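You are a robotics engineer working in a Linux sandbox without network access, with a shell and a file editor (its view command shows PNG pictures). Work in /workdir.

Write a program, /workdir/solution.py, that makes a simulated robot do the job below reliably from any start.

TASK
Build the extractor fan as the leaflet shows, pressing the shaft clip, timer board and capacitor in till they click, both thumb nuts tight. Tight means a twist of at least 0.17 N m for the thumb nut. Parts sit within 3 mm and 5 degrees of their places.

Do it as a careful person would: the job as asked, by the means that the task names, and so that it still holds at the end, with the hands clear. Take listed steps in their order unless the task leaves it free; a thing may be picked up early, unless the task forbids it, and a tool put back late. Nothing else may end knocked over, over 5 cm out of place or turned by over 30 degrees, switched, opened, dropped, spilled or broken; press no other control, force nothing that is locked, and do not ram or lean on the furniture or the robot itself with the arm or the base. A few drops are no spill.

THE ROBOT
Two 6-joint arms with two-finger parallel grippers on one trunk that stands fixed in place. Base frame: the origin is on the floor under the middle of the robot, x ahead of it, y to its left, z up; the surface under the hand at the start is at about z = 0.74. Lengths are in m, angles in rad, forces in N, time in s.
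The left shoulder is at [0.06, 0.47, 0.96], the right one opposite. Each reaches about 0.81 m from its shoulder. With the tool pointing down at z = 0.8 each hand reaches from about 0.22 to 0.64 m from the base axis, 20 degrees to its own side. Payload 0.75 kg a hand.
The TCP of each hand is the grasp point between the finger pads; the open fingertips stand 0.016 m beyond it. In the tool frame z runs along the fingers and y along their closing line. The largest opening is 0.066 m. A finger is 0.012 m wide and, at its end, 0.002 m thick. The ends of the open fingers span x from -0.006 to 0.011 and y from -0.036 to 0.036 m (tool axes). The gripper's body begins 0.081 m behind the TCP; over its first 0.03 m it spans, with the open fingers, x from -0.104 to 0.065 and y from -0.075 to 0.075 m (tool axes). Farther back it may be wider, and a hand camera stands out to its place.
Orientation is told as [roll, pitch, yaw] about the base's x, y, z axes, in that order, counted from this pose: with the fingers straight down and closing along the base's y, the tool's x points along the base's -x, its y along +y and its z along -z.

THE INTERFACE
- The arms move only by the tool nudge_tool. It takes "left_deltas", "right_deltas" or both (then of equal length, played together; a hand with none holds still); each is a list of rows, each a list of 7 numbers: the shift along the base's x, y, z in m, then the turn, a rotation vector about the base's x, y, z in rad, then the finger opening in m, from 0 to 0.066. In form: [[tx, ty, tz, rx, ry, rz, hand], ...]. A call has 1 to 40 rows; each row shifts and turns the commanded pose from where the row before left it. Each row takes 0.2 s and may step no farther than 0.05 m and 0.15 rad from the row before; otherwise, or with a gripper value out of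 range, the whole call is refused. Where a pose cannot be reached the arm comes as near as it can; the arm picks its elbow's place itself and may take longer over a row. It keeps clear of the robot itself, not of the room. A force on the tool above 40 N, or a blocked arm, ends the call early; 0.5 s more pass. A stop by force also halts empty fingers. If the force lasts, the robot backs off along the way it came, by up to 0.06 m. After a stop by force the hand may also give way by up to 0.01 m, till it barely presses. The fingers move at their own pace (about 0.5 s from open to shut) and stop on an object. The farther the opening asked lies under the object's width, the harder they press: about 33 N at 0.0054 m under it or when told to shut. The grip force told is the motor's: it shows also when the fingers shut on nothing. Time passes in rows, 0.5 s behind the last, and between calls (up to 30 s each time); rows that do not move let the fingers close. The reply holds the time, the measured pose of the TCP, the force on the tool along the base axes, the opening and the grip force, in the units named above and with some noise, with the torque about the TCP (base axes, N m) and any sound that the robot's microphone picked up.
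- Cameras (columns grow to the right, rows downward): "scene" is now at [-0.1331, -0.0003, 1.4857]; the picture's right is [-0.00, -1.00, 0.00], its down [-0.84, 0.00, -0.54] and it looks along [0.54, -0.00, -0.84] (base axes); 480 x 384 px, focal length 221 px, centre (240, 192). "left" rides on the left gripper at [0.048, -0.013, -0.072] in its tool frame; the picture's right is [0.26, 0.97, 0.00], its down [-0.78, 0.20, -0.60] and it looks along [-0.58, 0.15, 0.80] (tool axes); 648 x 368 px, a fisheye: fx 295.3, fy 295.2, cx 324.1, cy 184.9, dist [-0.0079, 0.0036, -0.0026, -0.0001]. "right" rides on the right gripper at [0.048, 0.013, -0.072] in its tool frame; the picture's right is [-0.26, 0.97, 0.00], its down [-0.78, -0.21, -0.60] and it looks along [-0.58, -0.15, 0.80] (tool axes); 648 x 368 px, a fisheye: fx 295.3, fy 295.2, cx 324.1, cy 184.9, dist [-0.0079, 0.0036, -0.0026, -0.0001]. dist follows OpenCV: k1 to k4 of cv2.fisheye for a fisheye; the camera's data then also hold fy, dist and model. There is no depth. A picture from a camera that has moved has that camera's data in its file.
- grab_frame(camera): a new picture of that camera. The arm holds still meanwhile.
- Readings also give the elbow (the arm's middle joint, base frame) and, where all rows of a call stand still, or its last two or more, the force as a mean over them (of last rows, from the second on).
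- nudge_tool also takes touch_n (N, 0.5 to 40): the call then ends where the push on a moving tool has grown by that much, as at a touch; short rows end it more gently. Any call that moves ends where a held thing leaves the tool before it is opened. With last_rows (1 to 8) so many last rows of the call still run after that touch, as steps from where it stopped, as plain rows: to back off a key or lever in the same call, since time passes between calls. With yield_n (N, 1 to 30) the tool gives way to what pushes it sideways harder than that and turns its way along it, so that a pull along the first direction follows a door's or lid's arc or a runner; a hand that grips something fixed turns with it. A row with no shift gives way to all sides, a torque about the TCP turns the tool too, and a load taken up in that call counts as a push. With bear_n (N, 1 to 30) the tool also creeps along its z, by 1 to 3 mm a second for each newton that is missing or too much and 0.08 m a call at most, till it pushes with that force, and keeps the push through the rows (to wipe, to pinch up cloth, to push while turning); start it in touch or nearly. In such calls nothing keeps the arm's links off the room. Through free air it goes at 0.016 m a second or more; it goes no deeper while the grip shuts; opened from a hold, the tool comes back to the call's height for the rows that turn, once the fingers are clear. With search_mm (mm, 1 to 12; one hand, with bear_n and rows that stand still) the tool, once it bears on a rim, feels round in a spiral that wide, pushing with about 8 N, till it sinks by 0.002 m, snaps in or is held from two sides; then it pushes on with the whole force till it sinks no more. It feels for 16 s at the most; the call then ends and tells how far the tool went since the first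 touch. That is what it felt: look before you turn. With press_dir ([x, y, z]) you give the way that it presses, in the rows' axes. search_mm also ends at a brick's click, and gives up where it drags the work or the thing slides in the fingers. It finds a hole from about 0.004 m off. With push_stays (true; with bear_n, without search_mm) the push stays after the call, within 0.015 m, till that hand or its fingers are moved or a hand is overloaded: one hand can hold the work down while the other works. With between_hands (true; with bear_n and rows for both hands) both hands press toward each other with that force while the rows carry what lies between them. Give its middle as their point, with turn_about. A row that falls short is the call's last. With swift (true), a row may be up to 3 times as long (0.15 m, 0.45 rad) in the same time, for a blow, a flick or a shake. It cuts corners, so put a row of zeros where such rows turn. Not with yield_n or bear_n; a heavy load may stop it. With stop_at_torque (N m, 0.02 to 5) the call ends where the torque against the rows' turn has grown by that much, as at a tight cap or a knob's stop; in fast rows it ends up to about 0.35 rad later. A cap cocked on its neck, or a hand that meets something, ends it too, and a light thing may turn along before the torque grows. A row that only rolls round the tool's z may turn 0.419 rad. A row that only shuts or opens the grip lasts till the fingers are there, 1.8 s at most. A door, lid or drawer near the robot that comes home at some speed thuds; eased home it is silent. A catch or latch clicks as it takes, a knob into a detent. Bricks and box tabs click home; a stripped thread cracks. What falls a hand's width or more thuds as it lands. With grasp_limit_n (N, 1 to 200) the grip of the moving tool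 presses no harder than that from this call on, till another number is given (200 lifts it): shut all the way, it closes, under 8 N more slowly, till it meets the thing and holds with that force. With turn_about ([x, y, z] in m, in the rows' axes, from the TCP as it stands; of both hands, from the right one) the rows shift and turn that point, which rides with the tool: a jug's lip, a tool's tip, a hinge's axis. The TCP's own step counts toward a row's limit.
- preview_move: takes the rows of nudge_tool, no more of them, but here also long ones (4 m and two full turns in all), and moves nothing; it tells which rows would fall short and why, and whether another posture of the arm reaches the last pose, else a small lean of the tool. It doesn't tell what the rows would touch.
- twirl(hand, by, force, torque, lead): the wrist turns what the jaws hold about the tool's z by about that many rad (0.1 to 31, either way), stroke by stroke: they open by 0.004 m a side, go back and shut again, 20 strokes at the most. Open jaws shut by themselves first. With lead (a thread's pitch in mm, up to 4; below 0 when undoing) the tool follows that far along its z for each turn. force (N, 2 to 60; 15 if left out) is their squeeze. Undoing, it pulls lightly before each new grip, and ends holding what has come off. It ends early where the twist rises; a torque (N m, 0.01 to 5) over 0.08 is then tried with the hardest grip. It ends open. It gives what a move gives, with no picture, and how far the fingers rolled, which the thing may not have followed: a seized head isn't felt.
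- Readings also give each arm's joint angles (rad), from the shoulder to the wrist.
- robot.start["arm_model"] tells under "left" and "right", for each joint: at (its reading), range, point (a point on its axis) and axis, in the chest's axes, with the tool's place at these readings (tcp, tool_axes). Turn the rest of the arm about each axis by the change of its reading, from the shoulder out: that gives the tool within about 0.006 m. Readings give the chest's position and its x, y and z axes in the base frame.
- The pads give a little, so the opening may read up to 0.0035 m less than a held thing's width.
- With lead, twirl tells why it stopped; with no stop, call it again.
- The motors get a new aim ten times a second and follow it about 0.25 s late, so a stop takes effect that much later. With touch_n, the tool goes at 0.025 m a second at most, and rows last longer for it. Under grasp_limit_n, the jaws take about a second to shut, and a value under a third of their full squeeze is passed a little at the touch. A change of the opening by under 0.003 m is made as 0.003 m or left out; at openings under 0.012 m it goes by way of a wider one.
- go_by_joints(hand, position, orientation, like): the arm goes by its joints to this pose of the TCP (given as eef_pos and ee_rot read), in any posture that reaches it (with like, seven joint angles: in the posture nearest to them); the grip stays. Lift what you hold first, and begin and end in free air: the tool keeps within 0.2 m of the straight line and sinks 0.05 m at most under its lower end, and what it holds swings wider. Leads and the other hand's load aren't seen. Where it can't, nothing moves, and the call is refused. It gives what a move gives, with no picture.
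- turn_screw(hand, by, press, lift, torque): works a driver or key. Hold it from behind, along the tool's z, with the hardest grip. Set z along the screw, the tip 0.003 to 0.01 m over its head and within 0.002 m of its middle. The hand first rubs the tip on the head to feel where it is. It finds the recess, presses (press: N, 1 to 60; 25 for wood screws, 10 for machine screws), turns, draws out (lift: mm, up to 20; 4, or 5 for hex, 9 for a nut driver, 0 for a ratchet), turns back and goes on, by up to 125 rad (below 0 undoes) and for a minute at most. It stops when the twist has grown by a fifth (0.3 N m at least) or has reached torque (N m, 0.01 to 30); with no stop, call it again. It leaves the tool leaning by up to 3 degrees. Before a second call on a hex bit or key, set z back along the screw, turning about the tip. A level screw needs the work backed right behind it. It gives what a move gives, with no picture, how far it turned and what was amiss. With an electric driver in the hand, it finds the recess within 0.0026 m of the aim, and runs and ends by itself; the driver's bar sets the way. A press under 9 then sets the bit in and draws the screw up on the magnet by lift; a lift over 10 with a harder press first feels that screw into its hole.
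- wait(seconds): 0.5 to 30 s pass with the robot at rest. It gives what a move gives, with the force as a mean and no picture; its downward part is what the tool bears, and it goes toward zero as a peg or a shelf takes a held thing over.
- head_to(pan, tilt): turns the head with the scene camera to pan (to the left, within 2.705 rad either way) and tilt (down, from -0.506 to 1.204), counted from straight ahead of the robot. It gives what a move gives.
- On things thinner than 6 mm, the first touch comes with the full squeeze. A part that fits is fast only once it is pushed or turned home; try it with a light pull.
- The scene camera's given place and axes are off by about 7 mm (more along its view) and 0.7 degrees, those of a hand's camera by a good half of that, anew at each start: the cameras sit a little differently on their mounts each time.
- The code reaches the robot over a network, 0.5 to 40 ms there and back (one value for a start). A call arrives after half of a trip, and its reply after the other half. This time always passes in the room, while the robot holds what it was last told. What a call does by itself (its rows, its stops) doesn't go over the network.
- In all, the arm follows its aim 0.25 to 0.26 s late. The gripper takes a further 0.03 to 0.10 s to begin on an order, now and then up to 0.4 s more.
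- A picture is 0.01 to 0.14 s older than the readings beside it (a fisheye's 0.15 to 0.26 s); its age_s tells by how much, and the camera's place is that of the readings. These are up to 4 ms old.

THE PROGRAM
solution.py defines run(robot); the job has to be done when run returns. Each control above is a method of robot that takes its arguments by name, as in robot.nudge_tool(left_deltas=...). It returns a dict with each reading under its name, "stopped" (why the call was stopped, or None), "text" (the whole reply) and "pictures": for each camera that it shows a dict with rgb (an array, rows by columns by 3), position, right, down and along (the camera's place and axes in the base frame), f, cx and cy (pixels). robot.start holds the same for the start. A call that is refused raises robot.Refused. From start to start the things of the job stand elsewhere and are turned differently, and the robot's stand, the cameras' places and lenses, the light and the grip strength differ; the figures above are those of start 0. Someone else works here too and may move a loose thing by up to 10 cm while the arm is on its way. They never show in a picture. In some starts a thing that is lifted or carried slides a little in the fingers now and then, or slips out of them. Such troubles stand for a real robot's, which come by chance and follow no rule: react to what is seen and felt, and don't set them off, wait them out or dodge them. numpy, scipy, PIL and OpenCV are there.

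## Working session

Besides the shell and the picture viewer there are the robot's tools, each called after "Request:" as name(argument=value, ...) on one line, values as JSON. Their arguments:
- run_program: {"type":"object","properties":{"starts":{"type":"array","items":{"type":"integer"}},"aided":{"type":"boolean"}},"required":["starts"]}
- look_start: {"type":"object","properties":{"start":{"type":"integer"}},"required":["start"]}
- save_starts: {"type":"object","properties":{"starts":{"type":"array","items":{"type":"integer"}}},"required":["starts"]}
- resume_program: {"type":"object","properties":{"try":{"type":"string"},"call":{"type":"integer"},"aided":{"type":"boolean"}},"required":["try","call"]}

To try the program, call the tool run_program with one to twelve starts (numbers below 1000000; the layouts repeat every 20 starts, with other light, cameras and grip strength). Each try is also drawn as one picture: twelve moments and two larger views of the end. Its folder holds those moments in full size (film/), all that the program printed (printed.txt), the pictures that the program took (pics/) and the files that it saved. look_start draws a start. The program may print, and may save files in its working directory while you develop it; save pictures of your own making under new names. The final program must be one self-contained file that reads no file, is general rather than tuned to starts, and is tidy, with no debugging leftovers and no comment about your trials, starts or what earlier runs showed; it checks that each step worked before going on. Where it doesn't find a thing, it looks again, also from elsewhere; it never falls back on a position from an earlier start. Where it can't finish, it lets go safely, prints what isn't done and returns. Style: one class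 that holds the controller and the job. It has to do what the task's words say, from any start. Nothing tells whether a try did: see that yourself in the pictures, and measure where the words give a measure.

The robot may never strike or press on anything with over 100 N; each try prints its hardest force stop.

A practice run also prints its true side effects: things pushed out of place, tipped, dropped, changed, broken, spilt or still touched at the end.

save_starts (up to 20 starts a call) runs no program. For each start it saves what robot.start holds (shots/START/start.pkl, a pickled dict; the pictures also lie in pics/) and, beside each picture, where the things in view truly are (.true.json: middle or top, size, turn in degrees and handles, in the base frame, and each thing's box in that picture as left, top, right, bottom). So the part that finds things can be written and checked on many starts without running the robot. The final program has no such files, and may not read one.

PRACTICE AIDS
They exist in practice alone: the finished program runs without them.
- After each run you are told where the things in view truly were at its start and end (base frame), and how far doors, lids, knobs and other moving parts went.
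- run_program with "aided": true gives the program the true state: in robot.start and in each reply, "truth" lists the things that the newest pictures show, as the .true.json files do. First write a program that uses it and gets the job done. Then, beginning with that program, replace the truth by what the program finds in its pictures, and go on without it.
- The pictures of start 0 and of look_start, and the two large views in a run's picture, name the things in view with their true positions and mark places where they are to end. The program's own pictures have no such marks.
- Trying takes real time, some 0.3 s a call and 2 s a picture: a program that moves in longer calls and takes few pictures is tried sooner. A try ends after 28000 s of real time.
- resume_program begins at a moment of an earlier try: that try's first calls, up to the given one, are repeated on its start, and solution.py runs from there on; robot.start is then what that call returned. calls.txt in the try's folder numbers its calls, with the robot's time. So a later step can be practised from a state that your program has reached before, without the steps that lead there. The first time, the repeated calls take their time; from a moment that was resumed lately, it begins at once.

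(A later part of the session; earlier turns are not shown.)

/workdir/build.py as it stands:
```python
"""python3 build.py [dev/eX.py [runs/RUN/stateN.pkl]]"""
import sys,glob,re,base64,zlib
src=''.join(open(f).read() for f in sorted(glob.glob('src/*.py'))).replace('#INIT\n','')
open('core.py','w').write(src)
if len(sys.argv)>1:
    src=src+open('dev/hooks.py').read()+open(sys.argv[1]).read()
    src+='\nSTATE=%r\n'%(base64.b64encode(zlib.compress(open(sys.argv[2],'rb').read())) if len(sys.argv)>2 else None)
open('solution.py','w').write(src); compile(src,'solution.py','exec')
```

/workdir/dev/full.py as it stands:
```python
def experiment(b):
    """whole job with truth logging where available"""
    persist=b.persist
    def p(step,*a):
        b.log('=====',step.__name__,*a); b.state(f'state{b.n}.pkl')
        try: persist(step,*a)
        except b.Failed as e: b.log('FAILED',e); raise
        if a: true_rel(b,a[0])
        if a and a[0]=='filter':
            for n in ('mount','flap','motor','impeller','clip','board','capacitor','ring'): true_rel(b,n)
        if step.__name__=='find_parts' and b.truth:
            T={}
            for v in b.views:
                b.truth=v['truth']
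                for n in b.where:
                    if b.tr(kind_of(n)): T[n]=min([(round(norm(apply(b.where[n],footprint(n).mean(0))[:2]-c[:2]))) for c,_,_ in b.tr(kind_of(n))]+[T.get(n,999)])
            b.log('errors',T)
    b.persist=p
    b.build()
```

```bash
cd /workdir && cat src/dd_survey.py src/de_plan.py
```

```text
    # ------------------------------------------------------------ finding things

    def vantage(self, hand, point, turn, lean, distance):
        """The reachable tool pose that shows a point most nearly from the wished side, slope and distance."""
        choices = corners(turn * np.linspace(1, 0, 5), lean + np.arange(0, 1.05, 0.15), distance * 1.2 ** np.arange(6))
        choices = choices[np.argsort(norm((choices - (turn, lean, distance)) / (0.5, 0.25, 80), axis=1))]
        tools = np.array([tool_at(point, bearing(hand, point) + side, slope) @ pose((0.33 * far - 48, 0, 72 - 0.94 * far))
                          for side, slope, far in choices])
        heights, skin = widened(self.heights(), 20), np.vstack([finger_skin(OPEN)[::3], HAND_SKIN])
        for tool in tools[strain(hand, tools) < 2]:
            points = apply(tool, skin)
            if headroom(heights, points) > 25 and points[:, 2].min() > TABLE + 110:
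                return tool
        return None

    def look_from(self, hand, tool):
        self.park(OTHER[hand])
        if not self.held[hand]:
            self.opening[hand] = OPEN
        self.travel(hand, tool)
        return self.look(hand)

    def survey(self, hand, turn=0.0):
        """Pictures of one side of the table."""
        side = 1 if hand == "left" else -1
        return [self.look_from(hand, within_reach(hand, tool_at((x, side * y, 1040), turn, lean))) for x, y, lean in SURVEY]

    def study_housing(self, hand, sides):
        """Calibrates an arm by looking at the housing from several sides."""
        been = []
        for turn, lean in sides:
            tool = self.vantage(hand, self.where["housing"][:3, 3] + (0, 0, 40), turn, lean, 210)
            if tool is None or any(np.allclose(tool, other) for other in been):
                continue
            been.append(tool)
            rough = sum(s["hand"] == hand and s["stand"] == self.housing_moves for s in self.sightings) < 3
            seen = self.sight_housing(self.look_from(hand, tool), (12, 12, 6, 3, 3, 4) if rough else (3, 3, 3, 1, 1, 1), 3000 if rough else 600)
            self.note("study", hand, turn, lean, seen)

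    def detect(self, views, name, slack=1.0):
        """Searches the pictures for a part, leaving out what is known; gives its place or None."""
        kind, masks = kind_of(name), []
        colour, filled, free, height = LOOKS[kind]
        lift = SEATS[name][0][2] if name in self.fitted else 0
        unknown = {name, "holder"} | ({"flap", "board"} if name in ("flap", "board") else set())
        unknown |= {"housing", *self.fitted} if name in ("housing", *self.fitted) else set()
        for view in views:
            masks.append(view["shown"].copy())
            for other, place in self.where.items():
                if other not in unknown:
                    masks[-1] &= ~silhouette(view, apply(place, footprint(other)))
        best, best_merit = None, 0.0
        for spot, contrast in likely_spots(views, masks, colour, filled, free, height + lift):
            if contrast < best_merit / 2:
                break
            patch = spot + np.vstack([circle(filled), circle(filled / 2)])
            worth = [sample(mask.astype(np.float32), project(v["lens"], apply(inv(v["camera"]), patch))).mean()
                     - norm(spot - v["camera"][:3, 3]) / 1200 for v, mask in zip(views, masks)]
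            chosen = [views[i] for i in np.argsort(worth)[::-1][:2] if worth[i] > max(max(worth) - 0.25, 0)]
            if not chosen:
                continue
            sigma = np.array([6 + filled / 12] * 2 + [1, 0.5, 0.5, 0]) * slack + (0, 0, 0, 0, 0, 12)
            fits = [self.match(chosen[0], name, raised(place, lift), sigma) for place in stances(name, *spot[:2])]
            fits = [max(fits, key=lambda f: f["found"] * f["match"])]
            fits += [self.match(view, name, fits[0]["place"], sigma * (0.6, 0.6, 1, 1, 1, 0.2)) for view in chosen[1:]]
            match = np.mean([f["match"] for f in fits])
            self.note("candidate", name, spot[:2], contrast, [round(float(f["match"]), 2) for f in fits])
            if fits[0]["match"] > 0.4 and match > 0.35 and match * contrast > best_merit:
                best, best_merit = fits[0]["place"], match * contrast
        return best

    def match(self, view, name, place, sigma, tries=600):
        axes = pose(apply(place, footprint(name).mean(0)))
        return fit(view, SHAPES[kind_of(name)], place, np.array(sigma, float), axes, self.blockers(view, name), tries)

    def face(self, views, name):
        """Turns a part's place round if its marked face shows on the other side; tells how sure that is."""
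        turn, points, normal, weights, bias = MARKS[name]
        evidence = 0.0
        for view in views:
            found = self.match(view, name, self.where[name], (5, 5, 1, 0.5, 0.5, 2))
            for sign, place in ((1, found["place"]), (-1, found["place"] @ turn)):
                sight = apply(inv(place), view["camera"][:3, 3]) - points.mean(0)
                pixels = project(view["lens"], apply(inv(view["camera"]) @ place, points))
                if found["match"] > 0.45 and sight @ normal > 0.3 * norm(sight) \
                        and in_sight(view, apply(place, points), self.blockers(view, name)).all():
                    marked = np.clip(np.median(sample(view["tints"], pixels), 0) @ weights + bias, -1, 1)
                    self.note("face", name, sign, marked, sight @ normal / norm(sight))
                    evidence += sign * marked
        if evidence < 0:
            self.where[name] = self.where[name] @ turn
        return abs(evidence)

    def orient(self, views, name):
        """Makes sure which way round a part lies, looking at it from the side if the pictures leave a doubt."""
        views, point = list(views), apply(self.where[name], MARKS[name][1].mean(0))
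        hand = nearest_hand(point)
        normal = self.where[name][:3, :3] @ MARKS[name][2]
        turn = wrap(2 * (np.arctan2(normal[1], normal[0]) - bearing(hand, point))) / 2
        for side, lean in ((turn, 0.35), (turn - np.copysign(np.pi, turn), 0.35), (turn, 0.6), (0, 0)):
            if self.face(views, name) > 1.4:
                return
            tool = self.vantage(hand, point, side, lean, 170)
            if tool is not None:
                views.append(self.look_from(hand, tool))
        if self.face(views, name) < 0.3:
            raise self.Failed(f"it can't be seen which way round the {name} lies")

    def find_parts(self):
        """Looks the table over, calibrates both arms on the housing and finds every part."""
        views = []
        for turn in (0.0, 0.7, -0.7):
            views += self.survey("left", turn) + self.survey("right", turn)
            if "housing" not in self.where:
                place = self.detect(views, "housing", 3.0)
                if place is None:
                    continue
                self.put("housing", flat(*place[:2, 3], yaw_of(place)))
                for hand in HANDS:
                    self.study_housing(hand, SIDES)
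                for view in views:
                    self.sight_housing(self.locate_view(view), (3, 3, 3, 1, 1, 1), 600)
                self.weed_sightings()
            for name in PARTS:
                place = None if name in self.where else self.detect([self.locate_view(view) for view in views], name)
                if place is not None:
                    self.put(name, place)
            if all(name in self.where for name in PARTS):
                break
        else:
            raise self.Failed("not found: " + ", ".join(name for name in PARTS if name not in self.where))
        self.place_holder()
        for name in MARKS:
            self.orient(views, name)

    def place_holder(self):
        """The holder lies between the flap and the board, which stand in it."""
        flap, board = self.where["flap"][:2, 3], self.where["board"][:2, 3]
        yaw = np.arctan2(*(board - flap)[::-1]) - np.pi / 2
        self.where["holder"] = flat(*(flap + board) / 2, yaw)
        if abs(wrap(yaw_of(self.where["flap"]) - yaw)) > np.pi / 2:
            self.where["flap"] = self.where["flap"] @ pose(turn=(0, 0, np.pi))

    def search(self, point):
        """Takes more and more pictures: first round about a point, then all over the table."""
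        hand, views = nearest_hand(point), []
        for turn in (0, 0.9, -0.9):
            tool = self.vantage(hand, point, turn, 0, 300)
            if tool is not None:
                views.append(self.look_from(hand, tool))
                yield views
        for each in (hand, OTHER[hand]):
            views += self.survey(each)
            yield views

    def find_again(self, name):
        """Looks for a thing that is not where it was; the closed fan is known by its cover."""
        sought = "cover" if name == "housing" and "cover" in self.fitted else name
        last = self.where[sought]
        for views in self.search(np.r_[apply(last, footprint(sought).mean(0))[:2], TABLE]):
            place = self.detect(views, sought, 2.0 if name == "housing" else 1.0)
            if place is None:
                continue
            self.note("found again", name, place[:3, 3] - last[:3, 3])
            if sought != name:
                place = max(equivalents(sought, place), key=lambda p: p[:3, 0] @ last[:3, 0]) @ inv(last) @ self.where[name]
            self.put(name, flat(*place[:2, 3], yaw_of(place)) if name == "housing" else place)
            if name in MARKS:
                self.orient(views, name)
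            return
        raise self.Failed(f"the {name} can't be found")

    # ------------------------------------------------------------ planning

    def heights(self, *without, things=None):
        things = self.where if things is None else things
        return relief([(flat(0, 0), PLATFORM + LEAFLET)] + [(place, SHAPES[kind_of(name)]["solids"])
                                                            for name, place in things.items() if name not in without])

    def maps(self, *without, things=None):
        return margins(self.heights(*without, things=things))

    def options(self, hand, name, place, maps, grips, room=14.0, lean_cost=2.0):
        """For each grasp of a part at a place: the least cost and the tool pose that has it."""
        tools = equivalents(name, place)[None] @ np.array([grip[0] for grip in grips])[:, None]
        level = np.abs(tools[..., 2, 1]) < 0.14
        costs = np.full(level.shape, np.inf)
        if level.any():
            costs[level] = effort(hand, tools[level]) + lean_cost * lean_of(tools[level]) ** 2
        least, chosen = np.full(len(grips), np.inf), tools[:, 0].copy()
        for i in np.flatnonzero(np.isfinite(costs.min(1))):
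            skin = finger_skin(min(OPEN, grips[i][1] + room))
            for k in np.argsort(costs[i]):
                if costs[i, k] >= least[i]:
                    break
                tight, roomy, wide = (headroom(heights, apply(tools[i, k], points))
                                      for heights, points in zip(maps, (skin, skin, HAND_SKIN)))
                cost = costs[i, k] + (np.inf if tight < 0.3 or wide < 4 else (roomy < 0.3) + 0.5 * (wide < 15))
                if cost < least[i]:
                    least[i], chosen[i] = cost, tools[i, k]
        return least + [grip[2] for grip in grips], chosen

    def rate(self, name, place, maps, *terms):
        """The cost of every grasp of a part at a place, the left hand's first."""
        return np.concatenate([self.options(hand, name, place, maps, grasps(name), *terms)[0] for hand in HANDS])

    def rate_seat(self, name, seat, maps):
        return self.rate(name, seat, maps, 8.0, 12.0 if HANDLING[kind_of(name)][3] > 2 else 4.0)

    def route(self, name, goal, seated):
        """The first leg of the best way to the goal, by regrasping on the table if need be.

        It gives the hand, the grasp, the place to go to and whether that is the goal."""
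        maps, places = self.maps(name), [self.where[name], goal]
        costs = [self.rate(name, places[0], maps), self.rate_seat(name, goal, maps) if seated else self.rate(name, goal, maps)]
        if not np.isfinite(costs[0].min() + costs[1].min()):
            raise self.Failed(f"no hand gets at the {name} or at its place")
        if (costs[0] + costs[1]).min() > costs[0].min() + costs[1].min() + RELAY_COST:
            places += free_places(name, self.heights(name))
            costs += [self.rate(name, place, maps) + 0.2 for place in places[2:]]
        costs, spots = np.array(costs), np.array([place[:2, 3] for place in places])
        legs = np.array([(cost + costs).min(1) + norm(spots - spot, axis=1) / 600 for cost, spot in zip(costs, spots)])
        totals, before = dijkstra(legs + RELAY_COST, indices=0, return_predecessors=True)
        if not np.isfinite(totals[1]):
            raise self.Failed(f"there is no way to carry the {name}")
        first = 1
        while before[first] != 0:
            first = before[first]
        side, grip = divmod((costs[0] + costs[first]).argmin(), len(grasps(name)))
        self.note("route", name, HANDS[side], grip, totals[1], places[first][:3, 3], first == 1)
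        return HANDS[side], grasps(name)[grip], places[first], first == 1

    def best_rest(self, name, heights, grips=None, hands=HANDS):
        """The free place to which a part is most easily brought with one of these grasps."""
        maps, places = margins(heights - (0 if grips is None else LEEWAY)), free_places(name, heights)
        if grips is None:
            grips, start = grasps(name), self.where[name]
            lifts = self.rate(name, start, self.maps(name))
        else:
            lifts, start = 0.0, self.tool(hands[0])
        costs = [(lifts + np.concatenate([self.options(hand, name, place, maps, grips)[0] for hand in hands])).min()
                 + norm(place[:2, 3] - start[:2, 3]) / 600 for place in places]
        if not np.isfinite(min(costs, default=np.inf)):
            raise self.Failed(f"there is no room to put the {name} down")
        return places[np.argmin(costs)]

    def nut_work(self, name, stands):
        """For each place of the housing, turning hand and brace of the other hand: the cost of tightening a nut."""
        studs, holds = stands @ pose(SEATS[name][0]), stands[:, None] @ braces(name)
        costs = []
        for hand, side in zip(HANDS, (1, -1)):
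            turning = np.min([effort(hand, studs @ tool_at((0, 0, 15), heading)) for heading in (0, 2.1, 4.2)], 0)
            apart = side * (studs[:, None, 1, 3] - holds[..., 1, 3] + HAND_LENGTH * holds[..., 1, 2])
            costs.append(2 * turning[:, None] + effort(OTHER[hand], holds) + np.where(apart > 110, 0, np.inf))
        return np.stack(costs, 1)

    def rough_costs(self, name, goals, lean_cost):
        """The cost of carrying a part to each of many goals, by the arms' reach alone."""
        grips = grasps(name)
        picks = self.rate(name, self.where[name], self.maps(things={})).reshape(2, -1)
        turns = equivalents(name, np.eye(4))[::max(1, HANDLING[kind_of(name)][3] // 3)]
        upright = [i for i, grip in enumerate(grips) if lean_of(grip[0]) < 0.1][:4]
        direct, best = np.full((2, len(goals)), np.inf)
        for hand, pick in zip(HANDS, picks):
            for i in {*upright, *[i for i in np.argsort(pick)[:3 if len(turns) > 2 else 10] if np.isfinite(pick[i])]}:
                cost = effort(hand, goals[:, None] @ (turns @ grips[i][0])).min(1) + lean_cost * lean_of(grips[i][0]) ** 2
                direct, best = np.minimum(direct, pick[i] + cost), np.minimum(best, cost)
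        return np.minimum(direct, best + min(picks.min(), 9) + 2 * RELAY_COST) if rests(name, 0, 0) else direct

    def crowded(self, name, stands):
        """For each place of the housing: whether this thing lies in its way."""
        points = apply(self.where[name], footprint(name))[:, :2]
        points = cv2.convexHull(points.astype(np.float32))[:, 0]
        points = np.vstack([points, (points + np.roll(points, 1, 0)) / 2, points.mean(0)])
        own = (points - stands[:, None, :2, 3]) @ stands[:, :2, :2]
        return (np.abs(own - (0, 11.5)) < (90 + 18, 86.5 + 18)).all(2).any(1)

    def judge_stand(self, stand):
        """The cost of the job with the housing at this place, and the parts that have to make way first."""
        things, total, in_way = {**self.where, "housing": stand}, 0.0, []
        for name in SEATS:
            maps = self.maps(name, things=things)
            pick, seat = self.rate(name, things.pop(name), maps), self.rate_seat(name, stand @ pose(SEATS[name][0]), maps)
            moved = stand is not self.where["housing"]
            if not np.isfinite(pick.min()) and not np.isfinite(self.rate(name, self.where[name], self.maps(name, "housing", things=things)).min()):
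                pick = self.rate(name, self.where[name], self.maps(things={}))
            elif moved and (self.crowded(name, stand[None])[0] or not np.isfinite(pick.min())):
                in_way.append(name)
                pick = self.rate(name, self.where[name], self.maps(name)) + 2 * RELAY_COST
            total += min((pick + seat).min(), pick.min() + seat.min() + 2 * RELAY_COST if rests(name, 0, 0) else np.inf)
            if name in CLICKING:
                total += min(self.options(hand, "housing", stand, maps, tampers(name), 0.0, 12.0)[0].min() for hand in HANDS)
            if not np.isfinite(total):
                break
        return total + sum(self.nut_work(name, stand[None]).min() for name in NUTS), in_way

    def choose_stand(self):
        """The best place for the housing, and the parts that have to make way for it."""
        here, maps = self.where["housing"], self.maps("housing")
        stands = np.array([flat(*spot) for spot in corners(range(295, 500, 20), range(-240, 361, 30), np.arange(24) * np.pi / 12)])
        costs = sum(self.crowded(name, stands) * (2 * RELAY_COST if name not in ("flap", "board", "holder") else 1e3)
                    for name in self.where if name != "housing") + norm(stands[:, :2, 3] - here[:2, 3], axis=1) / 600
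        costs += 1e3 * ((stands @ np.c_[footprint("housing"), np.ones(len(footprint("housing")))].T)[:, 0].min(1) < 200)
        for name in ("flap", "board", *NUTS, "housing", "cover", "motor", "capacitor", "filter"):
            stands, costs = stands[costs < 1e3], costs[costs < 1e3]
            if name in NUTS:
                costs += self.nut_work(name, stands).min((1, 2))
            else:
                goals = stands if name == "housing" else stands @ pose(SEATS[name][0])
                costs += self.rough_costs(name, goals, 2.0 if name == "housing" else 4.0) * (4 if name == "motor" else 1)
        choices, lifts = [(*self.judge_stand(here), here)], self.rate("housing", here, maps)
        while len(choices) < 40 and costs.min(initial=1e3) < 1e3 and (len(choices) < 12 or min(c[0] for c in choices) > 1e3):
            stand = stands[costs.argmin()]
            costs[np.abs(stands - stand)[:, :2].max(1)[:, [0, 3]].dot((1 / 0.3, 1 / 35)) < 1] = np.inf
            total, in_way = self.judge_stand(stand)
            drops = self.rate("housing", stand, self.maps("housing", *in_way))
            carry = min((lifts + drops).min(), lifts.min() + drops.min() + 4 * RELAY_COST)
            choices.append((total + carry + 2 * RELAY_COST, in_way, stand))
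        total, in_way, stand = min(choices, key=lambda choice: choice[0])
        self.note("stand", stand[:2, 3], np.degrees(yaw_of(stand)), in_way, total, np.array([c[0] for c in choices]))
        if not np.isfinite(total):
            raise self.Failed("there is no place for the housing at which the hands can fit every part")
        return stand, in_way
```

```bash
cd /workdir && cat src/e_handle.py; cat t33.py; cat sm.py; cat st.sh
```

```text
    # ------------------------------------------------------------ keeping track

    def blockers(self, view, *without):
        if "cover" in without and "cover" in self.fitted:
            without = set(without) | {"housing", *self.fitted} - set(NUTS)
        things = [(place, SHAPES[kind_of(name)]["solids"]) for name, place in self.where.items()
                  if name not in without and norm(place[:2, 3] - view["camera"][:2, 3]) < 350]
        held = self.held[view["hand"]]
        if held and held[0] not in without:
            things.append((view["tool"] @ held[1], SHAPES[kind_of(held[0])]["solids"]))
        return things

    def seat(self, name):
        """Where a part belongs; one that goes onto another goes where the top of that was seen."""
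        point = np.array(SEATS[name][0], float)
        point[2] -= min(self.turned.get(name, 0) * PITCH / (2 * np.pi), THREAD)
        base = {"impeller": "motor", "clip": "impeller", "filter": "ring"}.get(name)
        if base in self.fitted:
            point[:2] = apply(inv(self.where["housing"]) @ self.where[base], (0, 0, footprint(base)[:, 2].max()))[:2]
        return self.where["housing"] @ pose(point)

    def put(self, name, place):
        """Notes where a part is; what is fitted goes along with the housing."""
        if name == "housing" and name in self.where:
            for other in self.fitted:
                self.where[other] = place @ inv(self.where[name]) @ self.where[other]
        self.where[name] = place

    def spot(self, view, name, sigma, least=0.4):
        """Measures a part that lies near its known place; tells whether it is there."""
        found = self.match(view, name, self.where[name], sigma)
        self.note("spot", name, found)
        if found["match"] > least:
            self.put(name, found["place"])
        return found["match"] > least

    def spot_housing(self, view, sigma):
        """Measures the housing, by its cover once that is on; tells whether it is there."""
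        if "cover" not in self.fitted:
            return self.spot(view, "housing", sigma)
        before = self.where["cover"]
        seen = self.spot(view, "cover", sigma)
        change, self.where["cover"] = self.where["cover"] @ inv(before), before
        self.put("housing", change @ self.where["housing"])
        return seen

    def lose(self, hand):
        """Notes that a part has left the hand."""
        name, hold = self.held[hand]
        self.where[name], self.held[hand] = flat(*(self.tool(hand) @ hold)[:2, 3]), None
        raise self.Lost(name)

    def check_hold(self, hand, view):
        """Measures how the part lies in the fingers: about as it was taken, unless it has plainly slid."""
        name, tool = self.held[hand][0], view["tool"]
        width, play = HANDLING[kind_of(name)][0], np.array(PLAY.get(name, FIRM), float)
        found, slid = (fit(view, SHAPES[kind_of(name)], tool @ self.taken[hand], sigma, tool @ pose((2, 0, 9)),
                           self.blockers(view, name), tries) for sigma, tries in ((play, 600), (play + SLIDE, 3000)))
        self.note("hold", name, found, "slid", slid)
        if slid["match"] > max(0.5, found["match"] + 0.15) and slid["found"] > 1.2 * found["found"] + 4:
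            found, self.taken[hand] = slid, inv(tool) @ slid["place"]
            self.note("SLID", name)
        if self.width(hand) < width / 3 and (width > 5 or found["match"] < 0.4):
            self.lose(hand)
        if found["match"] > 0.3:
            self.held[hand] = name, inv(tool) @ found["place"]

    # ------------------------------------------------------------ handling

    def park(self, hand):
        target = tool_at((300, 540 if hand == "left" else -540, 960), 0)
        if norm(self.tool(hand)[:3, 3] - target[:3, 3]) > 40:
            self.travel(hand, target)

    def load(self, hand):
        return self.reading[hand + "_mean force"][2]

    def gap(self, hand, target):
        return self.tool(hand)[2, 3] - target[2, 3]

    def lower(self, hand, target, force=5.0, step=4.0):
        """Goes down toward the target till something bears that force; tells how far above it the tool stays."""
        free, gaps = self.load(hand), [np.inf, np.inf, self.gap(hand, target)]
        while gaps[-1] > 0.3 and gaps[-3] - gaps[-1] > 0.3 and self.load(hand) - free < force:
            self.move(hand, raised(target, max(gaps[-1] - step, -1)), 1.5, learn=False)
            gaps.append(self.gap(hand, target))
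            self.note("lower", self.tool(hand)[:3, 3] - target[:3, 3], self.reading[hand + "_mean force"])
        return gaps[-1]

    def bear(self, hand, target, force):
        """Presses down ever harder, following what gives way, till a click; tells how far above the target it ends."""
        level, gap = 0.0, self.gap(hand, target)
        for _ in range(12):
            if self.clicked or gap < -4:
                break
            before, level, last = level, min(level + 6, force), gap
            self.press(hand, raised(target, gap), level, 3, before)
            gap = self.gap(hand, target)
            self.note("bear", level, self.tool(hand)[:3, 3] - target[:3, 3], self.reading[hand + "_mean force"])
            if before == force and last - gap < 0.3:
                break
        if level:
            self.press(hand, self.tool(hand), 1, 2, level)
        return gap

    def pick(self, hand, name, grip):
        """Takes a part, looking at it on the way, and lifts it a little."""
        tool = self.options(hand, name, self.where[name], self.maps(name), [grip])[1][0]
        hold = inv(tool) @ self.where[name]
        rise = apply(self.where[name], footprint(name))[:, 2].max() + 6 - apply(tool, (7, 0, TIP))[2]
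        slant = 1.3 if name in ("flap", "board") else 0.3
        if not self.spot(self.look_from(hand, within_reach(hand, raised(tool, rise + 18))), name, (6, 6, 1, slant, slant, 4)):
            raise self.Lost(name)
        self.opening[hand] = min(OPEN, grip[1] + 14)
        self.settle(hand, raised(self.where[name] @ inv(hold), rise), 1.0, 3)
        if not self.spot(self.look(hand), name, (1.5, 1.5, 1, 0.3, 0.3, 1), 0.3):
            raise self.Lost(name)
        tool = self.where[name] @ inv(hold)
        self.move(hand, raised(tool, 3), 6)
        self.settle(hand, tool, 0.6, 4)
        self.grip(hand, 0, HANDLING[kind_of(name)][2])
        skew = np.arcsin(hold[1, 2]) * np.sign(np.cross(hold[:3, 2], tool[2, :3])[1])
        if name == "capacitor" and abs(skew) < 1:
            hold = pose((2, 0, 10), skew * tool[2, :3]) @ pose((-2, 0, -10)) @ hold
        offset = twist_of(inv(self.tool(hand)) @ tool) * (1, 0, 1, 0, 1, 0)
        self.taken[hand], self.source[hand] = pose(offset[:3], offset[3:]) @ hold, self.where.pop(name)
        self.held[hand] = name, self.taken[hand]
        self.note("grip", name, self.width(hand), self.reading[hand + "_finger_force"], twist_of(inv(tool) @ self.tool(hand)))
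        self.move(hand, within_reach(hand, raised(self.tool(hand), 30)), 6)
        self.check_hold(hand, self.look(hand))

    def let_go(self, hand, room=9.0):
        self.grip(hand, self.width(hand) + room)
        self.move(hand, within_reach(hand, raised(self.tool(hand), 35)), 8)

    def release(self, hand):
        name, hold = self.held[hand]
        self.where[name], self.held[hand] = self.tool(hand) @ hold, None
        self.let_go(hand)

    def actual_grasp(self, hand):
        return inv(self.held[hand][1]), self.width(hand), 0.0

    def posed(self, hand, place):
        """The best of the like places for the part in the hand; None if the hand gets at none of them."""
        name, hold = self.held[hand]
        cost, tool = self.options(hand, name, place, margins(self.heights() - LEEWAY), [self.actual_grasp(hand)], 8.0)
        if np.isfinite(cost[0]):
            return tool[0] @ hold
        self.note("no clear pose", name)
        return None if rests(name, 0, 0) else place

    def set_down(self, hand, place=None):
        """Puts the held part on the table: at this place if the hand gets there, else at a free one."""
        name = self.held[hand][0]
        place = None if place is None else self.posed(hand, place)
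        if place is None:
            place = self.posed(hand, self.best_rest(name, self.heights(), [self.actual_grasp(hand)], [hand]))
        self.travel(hand, within_reach(hand, raised(place, 24) @ inv(self.held[hand][1])))
        self.check_hold(hand, self.look(hand))
        tool = place @ inv(self.held[hand][1])
        self.settle(hand, raised(tool, 4), 1.0, 3)
        self.lower(hand, raised(tool, -3), 7 if name == "housing" else 3, 3)
        self.release(hand)
        self.where[name] = place

    def make_way(self, name):
        """Moves a neighbour aside if no hand gets at the part otherwise."""
        place = self.where[name]
        if np.isfinite(self.rate(name, place, self.maps(name)).min()):
            return
        for other in sorted(self.where, key=lambda n: norm(self.where[n][:2, 3] - place[:2, 3])):
            if other not in (name, "housing", "holder", "flap", "board", *self.fitted) \
                    and np.isfinite(self.rate(name, place, self.maps(name, other)).min()):
                return self.put_aside(other, flat(*place[:2, 3]), [drum(170, 0, 5)])

    def put_aside(self, name, place, solids):
        """Moves a part off the ground that these solids cover."""
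        rest = self.best_rest(name, np.maximum(self.heights(name), relief([(place, solids)])))
        self.set_down(self.bring(name, rest, False), rest)

    def bring(self, name, goal, seated):
        """Takes a part, regrasping it as needed, till a hand holds it in a way fit for the goal; gives that hand."""
        self.make_way(name)
        for _ in range(6):
            hand, grip, place, final = self.route(name, goal, seated)
            if final and name == "cover" and seated:
                self.preview_seat(hand, grip)
            self.pick(hand, name, grip)
            if final and self.posed(hand, goal) is not None:
                return hand
            self.set_down(hand, None if final else place)
        raise self.Failed(f"the {name} could not be brought near")
from ds import *
import time
L=layouts()
for s in eval(sys.argv[1]):
    b=FanBuilder(FakeRobot(s)); b.where=dict(L[s]); t=time.time(); H=b.where['housing']
    b.note=lambda *a: print(s,H[:2,3].round(),round(np.degrees(yaw_of(H))),'->',*[np.round(x,1) if isinstance(x,(float,np.ndarray)) else x for x in a[1:]],'%.0fs'%(time.time()-t),flush=True)
    try: b.choose_stand()
    except b.Failed as e: print(e)
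"python3 sm.py RUNPREFIX... : summary of runs"
import sys,glob,re,numpy as np
EXP={'mount':(-22,0,12.6),'flap':(-48.9,64.1,35),'motor':(-22,0,27),'impeller':(-22,0,36),'clip':(-22,0,47.6),'board':(65.5,-34,35),'capacitor':(60,26,31),'ring':(-22,0,57.3),'filter':(-22,0,60),'cover':(0,0,66.3)}
def nums(s): return [float(x) for x in re.findall(r'-?(?:\d+\.?\d*(?:e-?\d+)?|inf)',s)]
def one(d):
    L=open(d+'/out.txt').read().split('\n'); out=[]; step=''; T={}; info={}; hy={'left':[],'right':[]}; hand='left'; tw={}
    for l in L:
        m=re.match(r'\[(\d+) (\d+)s\] +(.*)',l)
        if not m:
            if l.strip(): out.append('   '+l[:170])
            continue
        n,t,s=m.groups(); w=s.split()
        if w[0]=='=====': step=' '.join(w[2:]) or w[1]
        elif w[0]=='TRUE' and w[1] in EXP:
            x=nums(s); e=np.array(x[:3])-EXP[w[1]]; T[w[1]]=(np.linalg.norm(e),x[4],x[3])
        elif w[0]=='errors' and max(nums(re.sub(r'nut \d','',s)))>10: out.append(s)
        elif w[0]=='stand': out.append(f'[{n}] '+s[:s.rindex('[')])
        elif w[0]=='route':
            hand='left' if ' left ' in s else 'right'
            if w[-1]=='False': info.setdefault(step,[]).append('relay')
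        elif w[0]=='hold' and 'hold' not in prev and 'grip' in prev: hy[hand].append(nums(s[s.index('['):])[1])
        elif w[0] in('LOST','FAILED','no','NOT','SLID','slipped') or s.startswith('found again'): out.append(f'[{n}] {step}: {s[:110]}')
        elif w[0]=='!!' and not s.endswith("None ['heard: snap']"): out.append(f'[{n}] {step}: {s[:130]}')
        elif w[0]=='inserted' and np.any(nums(s[s.index('['):])[:2]): info.setdefault(step,[]).append('peck')
        elif w[0] in('pressed','tamped'): info.setdefault(step,[]).append(w[0][0]+'%.0f'%nums(re.sub(r'nut \d','',s))[0]+('*' if 'snap' in s or 'True' in s else ''))
        elif w[0]=='inhand':
            x=nums(re.sub(r'nut \d','',s)); e=np.array(x[3:6])
            if (abs(e[2])>2.2 or abs(x[1]-x[2])>3.5) and w[1]!='housing': info.setdefault(step,[]).append('E%.0f/%.0f'%(e[2],x[2]-x[1]))
        elif w[0]=='seated':
            x=nums(re.sub(r'nut \d','',s))
            if np.linalg.norm(x[:3])>3 or x[3]>4: info.setdefault(step,[]).append('S%.0f/%.0f'%(np.linalg.norm(x[:3]),x[3]))
        elif w[0]=='misfit':
            v=nums(re.sub(r'nut \d','',s))[0]
            if v>0.9: info.setdefault(step,[]).append('M%.1f'%v)
        elif w[0]=='tightened': info.setdefault(step,[]).append('T'+w[-1]+'@%.0f'%tw.get(step,0))
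        elif w[0]=='turn': tw[step]=float(w[3])
        elif w[0]=='cpu': out.append(f'{n} calls {t}s cpu {w[1]}')
        if w[0] in('grip','hold','route'): prev=w[0]
    seen={}
    for o in out: seen.setdefault(re.sub(r'[-\d.]+','',o),[]).append(o)
    out=[v[0]+(f' x{len(v)}' if len(v)>1 else '') for v in seen.values()][:14]
    info={k:[x for x in v if x!='peck']+([f"peck{v.count('peck')}"] if 'peck' in v else []) for k,v in info.items()}
    print('##',d.split('/')[-1]); print(*out,sep='\n')
    print(' '.join(f"{k[:4] if k[:3]!='nut' else k}:{','.join(v)}" for k,v in info.items()))
    print('true',' '.join(f"{k[:4]} {v[0]:.1f}/{v[1]:.0f}"+(f'/yaw{v[2]:.0f}' if k in('flap','board') and abs((v[2]+180)%360-180)>2 else '') for k,v in T.items() if v[0]>1.7 or v[1]>1 or k in('flap','board') and abs((v[2]+180)%360-180)>2),'| holdy',*[f'{np.median(v):.1f}' for v in hy.values() if v])
for a in sys.argv[1:]:
    for d in sorted(glob.glob(f'runs/{a}*')): one(d)
#!/bin/bash
# st.sh RUN "step" [maxlines]: log of one step
awk -v p="$2" '/=====/{on=($0 ~ p)} on' runs/$1/out.txt | grep -vE "\] (candidate|study${4})" | cut -c1-${W:-135} | head -${3:-60}
```

```bash
cd /workdir && python3 build.py dev/full.py && (nohup python3 t33.py "[11,15,10,9,12,13,14,16,17,18,19,0,1,2,3,4,5,6,7,8]" > plan_check.txt 2>&1 &) ; sleep 150; cat plan_check.txt
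```

```text
11 [520. 210.] 15 -> [315.  30.] 165.0 ['mount'] 20.1 [ inf 20.1 20.8 22.  20.6 20.7 21.8 22.3 20.1 21.5 22.  21.1] 3s
15 [500. 198.] -90 -> [315. 120.] -165.0 ['motor'] 25.9 [ inf 25.9 27.  26.9 26.6 28.2 27.4 26.4 29.1 28.8  inf 31.1] 3s
10 [604. 174.] 72 -> [315. 120.] 15.0 [] 21.5 [ inf 21.5 23.5 24.2 23.6 24.2 25. ] 2s
9 [538.  61.] -93 -> [315. -60.] -90.0 ['filter'] 15.5 [ inf 15.5 18.8 18.8 22.8 19.8 19.1 22.9 17.  16.6 18.  17.2] 3s
12 [385.  77.] 102 -> [335.  60.] 180.0 [] 13.8 [ inf 14.8 15.1 14.8 13.9 14.7 15.5 15.7 16.7 13.8 14.4 15.1] 3s
13 [592.  85.] -7 -> [295.  60.] -90.0 ['impeller', 'capacitor'] 19.0 [ inf 19.  23.7 19.8 19.4  inf 20.3 19.7 20.9 20.2 20.7 21. ] 3s
14 [418. 330.] 2 -> [295.   0.] -90.0 [] 11.4 [ inf 11.4 11.4 13.2 12.6 15.1 15.4 15.9 14.3 14.1 16.  15.8] 3s
16 [365. 134.] 88 -> [315.  30.] 165.0 ['mount'] 12.1 [ inf 15.  13.1 12.1 14.  12.7 14.  14.3 14.3 17.3 13.4 15. ] 3s
17 [392.  39.] -178 -> [391.6  39.5] -178.0 [] 16.4 [16.4 19.6 17.6 22.2 23.9 18.6 18.  22.3 22.1 21.8 22.6 17.6] 3s
18 [516. 113.] -90 -> [295.  90.] 180.0 ['nut 2'] 21.8 [ inf 21.8 23.3 22.6 23.6 23.1 25.3 25.6 23.6 26.  24.7 25.3] 3s
19 [360. 162.] -90 -> [315.  60.] 165.0 [] 16.1 [ inf 17.  16.1 17.5 17.  17.8 17.9 20.  18.7 20.3 20.  20.5] 3s
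0 [639. 124.] 81 -> [295.  30.] -90.0 ['motor'] 14.7 [ inf 18.1 14.7 16.7 15.2 15.3 17.4 18.3 16.5 16.  22.  18.2] 3s
1 [400. 131.] -175 -> [295.   0.] -90.0 [] 20.9 [ inf 21.9 22.1 20.9 21.2 23.2 22.5 23.5 22.8 23.1 22.5 24.2] 3s
2 [570.  80.] 173 -> [315.  90.] -15.0 ['motor'] 14.1 [ inf 16.  14.1 14.1 15.6 16.  16.1 14.9 16.2 17.2  inf 16.8] 3s
3 [544.   8.] 1 -> [315.  30.] -120.0 [] 17.0 [ inf 18.8 18.1 19.  17.  20.2 17.8 18.5 17.9 17.9 17.7 17.3] 3s
4 [457. 137.] -99 -> [295.   0.] -90.0 [] 18.6 [ inf 19.8 18.8 20.1 18.6 19.5 19.2 19.6 19.5 22.6 20.9 19.3] 3s
5 [503. 130.] -83 -> [315.  60.] -120.0 ['clip'] 23.0 [ inf 25.9 24.  23.1 23.2 23.3 23.4 23.2 23.  26.5 25.3 26.3] 3s
6 [569.  51.] 171 -> [335.  60.] 60.0 ['motor'] 21.4 [ inf 21.6 21.4 25.7 24.8 25.2 24.6 25.8 25.4 24.5 23.7 23.5] 3s
7 [599. 193.] -110 -> [295.  30.] -90.0 [] 15.2 [ inf 15.4 15.9 15.6 17.5 15.9 16.3 15.2 16.1 18.7 20.6 20.2] 3s
8 [401. 264.] -180 -> [315. 150.] 15.0 ['nut 1'] 24.6 [ inf 24.6 34.9 39.6 34. ] 2s
```

Request:
run_program(starts=[8,5,11,15], aided=true)

```text
start 8: the program ran to its end; ended at 1646 s after 974 calls; force stops 0; side effects: none; picture: runs/027_start8/film.png
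truly, at the start (base frame, m): fan housing middle [0.401, 0.252, 0.782], turned -180.0 degrees; draught flap middle [0.321, 0.003, 0.781], turned -76.0 degrees; rubber motor mount middle [0.56, -0.009, 0.748], turned -149.0 degrees; fan motor middle [0.593, 0.333, 0.763], turned -105.0 degrees; blue impeller middle [0.342, 0.457, 0.75], turned 92.0 degrees; grey inlet ring middle [0.67, 0.49, 0.747], turned -176.0 degrees; round lint filter middle [0.361, -0.195, 0.747], turned -109.0 degrees; grille cover middle [0.608, -0.191, 0.76], turned -80.0 degrees; timer board middle [0.361, 0.013, 0.779], turned -166.0 degrees; capacitor middle [0.46, -0.103, 0.752], turned -54.0 degrees; thumb nut middle [0.443, 0.121, 0.747], turned 45.0 degrees; small slotted holder middle [0.343, 0.008, 0.756], turned -76.0 degrees
truly, at the end (base frame, m): fan housing middle [0.275, 0.172, 0.782], turned -5.0 degrees; grey inlet ring middle [0.252, 0.162, 0.797], turned 84.0 degrees; round lint filter middle [0.253, 0.161, 0.8], turned 22.0 degrees; grille cover middle [0.273, 0.161, 0.806], turned -5.0 degrees; timer board middle [0.336, 0.121, 0.775], turned -4.0 degrees; thumb nut middle [0.194, 0.107, 0.823], turned -111.0 degrees; thumb nut middle [0.353, 0.214, 0.819], turned 67.0 degrees
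Stopped, as the hands don't get at nut 2 together. Not done: fitting the nut 2.

start 5: the program ran to its end; ended at 1788 s after 1043 calls; force stops 0; side effects: none; picture: runs/027_start5/film.png
truly, at the start (base frame, m): fan housing middle [0.514, 0.131, 0.782], turned -83.0 degrees; draught flap middle [0.402, -0.097, 0.781], turned -110.0 degrees; rubber motor mount middle [0.67, 0.155, 0.748], turned 138.0 degrees; fan motor middle [0.421, 0.298, 0.763], turned -83.0 degrees; blue impeller middle [0.362, 0.473, 0.75], turned -32.0 degrees; grey inlet ring middle [0.691, 0.418, 0.747], turned 93.0 degrees; round lint filter middle [0.304, -0.238, 0.747], turned -105.0 degrees; grille cover middle [0.621, -0.087, 0.76], turned 95.0 degrees; red shaft clip middle [0.385, 0.099, 0.746], turned -160.0 degrees; timer board middle [0.441, -0.112, 0.779], turned 160.0 degrees; capacitor middle [0.44, -0.306, 0.752], turned 49.0 degrees; thumb nut middle [0.453, -0.012, 0.747], turned -68.0 degrees; thumb nut middle [0.672, 0.222, 0.747], turned -43.0 degrees; small slotted holder middle [0.424, -0.105, 0.756], turned -110.0 degrees
truly, at the end (base frame, m): fan housing middle [0.32, 0.021, 0.782], turned -122.0 degrees; grey inlet ring middle [0.322, 0.046, 0.797], turned 1.0 degrees; round lint filter middle [0.322, 0.046, 0.8], turned 28.0 degrees; grille cover middle [0.309, 0.027, 0.806], turned 58.0 degrees; timer board middle [0.246, -0.009, 0.775], turned -123.0 degrees; capacitor middle [0.3, -0.037, 0.771], turned 61.0 degrees; thumb nut middle [0.3, 0.123, 0.819], turned -114.0 degrees; thumb nut middle [0.32, -0.068, 0.819], turned -102.0 degrees
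The fan is built.

start 11: the program ran to its end; ended at 181 s after 63 calls; force stops 0; side effects: none; picture: runs/027_start11/film.png
truly, at the start (base frame, m): fan housing middle [0.517, 0.221, 0.782], turned 15.0 degrees; draught flap middle [0.413, -0.159, 0.781], turned -96.0 degrees; rubber motor mount middle [0.284, -0.043, 0.748], turned -161.0 degrees; fan motor middle [0.335, 0.144, 0.763], turned 82.0 degrees; blue impeller middle [0.32, 0.239, 0.75], turned -100.0 degrees; grey inlet ring middle [0.303, 0.423, 0.747], turned -72.0 degrees; round lint filter middle [0.331, -0.239, 0.747], turned -49.0 degrees; grille cover middle [0.602, -0.212, 0.76], turned -95.0 degrees; red shaft clip middle [0.49, 0.034, 0.746], turned -142.0 degrees; timer board middle [0.454, -0.163, 0.779], turned 174.0 degrees; capacitor middle [0.641, -0.027, 0.752], turned 98.0 degrees; thumb nut middle [0.521, 0.362, 0.747], turned 23.0 degrees; thumb nut middle [0.549, 0.487, 0.747], turned 101.0 degrees; small slotted holder middle [0.435, -0.161, 0.756], turned -96.0 degrees
truly, at the end (base frame, m): fan housing middle [0.517, 0.221, 0.782], turned 15.0 degrees; draught flap middle [0.413, -0.159, 0.781], turned -96.0 degrees; rubber motor mount middle [0.284, -0.043, 0.748], turned -161.0 degrees; fan motor middle [0.335, 0.144, 0.763], turned 82.0 degrees; blue impeller middle [0.32, 0.239, 0.75], turned -100.0 degrees; grey inlet ring middle [0.303, 0.423, 0.747], turned -72.0 degrees; round lint filter middle [0.331, -0.239, 0.747], turned -49.0 degrees; grille cover middle [0.602, -0.212, 0.76], turned -95.0 degrees; red shaft clip middle [0.49, 0.034, 0.746], turned -142.0 degrees; timer board middle [0.454, -0.163, 0.779], turned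 174.0 degrees; capacitor middle [0.641, -0.027, 0.752], turned 98.0 degrees; thumb nut middle [0.521, 0.362, 0.747], turned 23.0 degrees
Stopped, as there is no place for the housing at which the hands can fit every part. Not done: placing the housing, fitting the mount, fitting the flap, fitting the motor, fitting the impeller, fitting the clip, fitting the board, fitting the capacitor, fitting the ring, fitting the filter, fitting the cover, fitting the nut 1, fitting the nut 2.

start 15: the program ran to its end; ended at 814 s after 508 calls; force stops 0; side effects: none; picture: runs/027_start15/film.png
truly, at the start (base frame, m): fan housing middle [0.512, 0.198, 0.782], turned -90.0 degrees; draught flap middle [0.391, -0.032, 0.781], turned -73.0 degrees; rubber motor mount middle [0.698, 0.439, 0.748], turned -79.0 degrees; fan motor middle [0.39, 0.196, 0.763], turned 177.0 degrees; blue impeller middle [0.388, 0.39, 0.75], turned 55.0 degrees; grey inlet ring middle [0.592, 0.374, 0.747], turned -84.0 degrees; round lint filter middle [0.525, -0.29, 0.747], turned -61.0 degrees; grille cover middle [0.598, -0.14, 0.76], turned -3.0 degrees; red shaft clip middle [0.536, 0.508, 0.746], turned -38.0 degrees; timer board middle [0.431, -0.02, 0.779], turned -163.0 degrees; capacitor middle [0.587, 0.006, 0.752], turned 180.0 degrees; thumb nut middle [0.354, 0.476, 0.747], turned 136.0 degrees; thumb nut middle [0.658, 0.238, 0.747], turned -111.0 degrees; small slotted holder middle [0.413, -0.025, 0.756], turned -73.0 degrees
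truly, at the end (base frame, m): fan housing middle [0.307, 0.121, 0.782], turned -167.0 degrees; blue impeller middle [0.327, 0.138, 0.776], turned 21.0 degrees; grey inlet ring middle [0.592, 0.374, 0.747], turned -84.0 degrees; round lint filter middle [0.525, -0.29, 0.747], turned -61.0 degrees; grille cover middle [0.598, -0.14, 0.76], turned -3.0 degrees; red shaft clip middle [0.327, 0.138, 0.788], turned -68.0 degrees; timer board middle [0.232, 0.151, 0.779], turned -167.0 degrees; capacitor middle [0.587, 0.006, 0.752], turned 180.0 degrees; thumb nut middle [0.354, 0.476, 0.747], turned 136.0 degrees; thumb nut middle [0.658, 0.238, 0.747], turned -111.0 degrees
Stopped, as the board does not click. Not done: fitting the board, fitting the capacitor, fitting the ring, fitting the filter, fitting the cover, fitting the nut 1, fitting the nut 2.
```

```bash
cd /workdir && python3 sm.py 027
```

```text
## 027_start11
errors {'housing': 14, 'cover': 10, 'board': 11, 'flap': 15, 'ring': 13, 'impeller': 11, 'filter': 9, 'capacitor': 16, 'mount': 10, 'clip': 10, 'nut 1': 19, 'nut 2': 16, 'motor': 10, 'holder': 4}
[62] stand [511.02 221.17] 15.47 [] inf 
[62] place_housing: FAILED there is no place for the housing at which the hands can fit every part
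63 calls 181s cpu 87.69

true  | holdy
## 027_start15
errors {'housing': 9, 'cover': 8, 'board': 11, 'flap': 4, 'ring': 11, 'impeller': 10, 'filter': 8, 'capacitor': 6, 'mount': 13, 'clip': 11, 'nut 1': 10, 'nut 2': 10, 'motor': 9, 'holder': 6}
[62] stand [315. 120.] -165.0 ['motor'] 26.66 
[328] impeller: SLID impeller
[439] board: SLID board
[507] board: FAILED the board does not click
508 calls 814s cpu 106.74
moun:relay,p-1,t0,t1 flap:p-0 moto:p-1 impe:p0 clip:p1,t2* boar:p5,S6/1,t6,t6
true moto 1.8/0 | holdy 0.1
## 027_start5
errors {'housing': 4, 'cover': 3, 'board': 2, 'flap': 17, 'ring': 5, 'impeller': 5, 'filter': 4, 'capacitor': 3, 'mount': 4, 'clip': 2, 'nut 1': 4, 'nut 2': 3, 'motor': 4, 'holder': 10}
[70] stand [315.  30.] -120.0 ['clip'] 22.86 
[239] flap: LOST flap
[241] flap: found again flap [-10.4   17.24  10.02]
1043 calls 1788s cpu 153.3
moun:relay,p-0,t1,t3 flap:E3/0,E4/1,p3,S4/1 moto:p-3 impe:p0 clip:p0* boar:p-0* capa:relay,relay,p-0* ring:p-0 filt:p-0 cove:p-0 nut 1:p0,T0.27@39 nut 2:p1,T0.36@38
true flap 0.0/0/yaw180 | holdy 0.0 0.0
## 027_start8
errors {'housing': 11, 'cover': 10, 'board': 11, 'flap': 13, 'ring': 12, 'impeller': 11, 'filter': 11, 'capacitor': 10, 'mount': 12, 'clip': 12, 'nut 1': 11, 'nut 2': 11, 'motor': 11, 'holder': 13}
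[65] stand [295. 150.] 0.0 [] 21.23 
[354] clip: SLID clip
[649] nut 1: !! nudge_tool None ["right hand out of reach, approached as far as the arm can: row 25 (row 25: the arm would meet the robot's bod x2
[907] nut 2: !! nudge_tool None ["right hand out of reach, approached as far as the arm can: row 1 (row 1: the arm would meet the robot's body; x10
[911] nut 2: slipped 0.0
[928] nut 2: !! nudge_tool None ['right hand out of reach, approached as far as the arm can: row 21 (row 21: joint 2 at its end (1 is at the sh
[929] nut 2: !! nudge_tool None ['right hand out of reach, approached as far as the arm can: row 7 (row 7: the arm is stretched; short by 0.027 x3
[933] nut 2: !! nudge_tool None ['right hand out of reach, approached as far as the arm can: row 2 (row 2: joint 2 at its end (1 is at the shou x4
[971] nut 2: FAILED the hands don't get at nut 2 together
974 calls 1646s cpu 149.37
moun:relay,p0,t2,t2 flap:p2 moto:p-2 impe:p0 clip:p2* boar:p2* capa:relay,p1* ring:E2/0,p-0 filt:p-0 cove:p0 nut 1:p0,T0.29@39 nut 2:E-3/-0,p-0,T0.06@7,T0.06@7,T0.23@9
true impe 1.8/0 | holdy 0.5 -0.1
```

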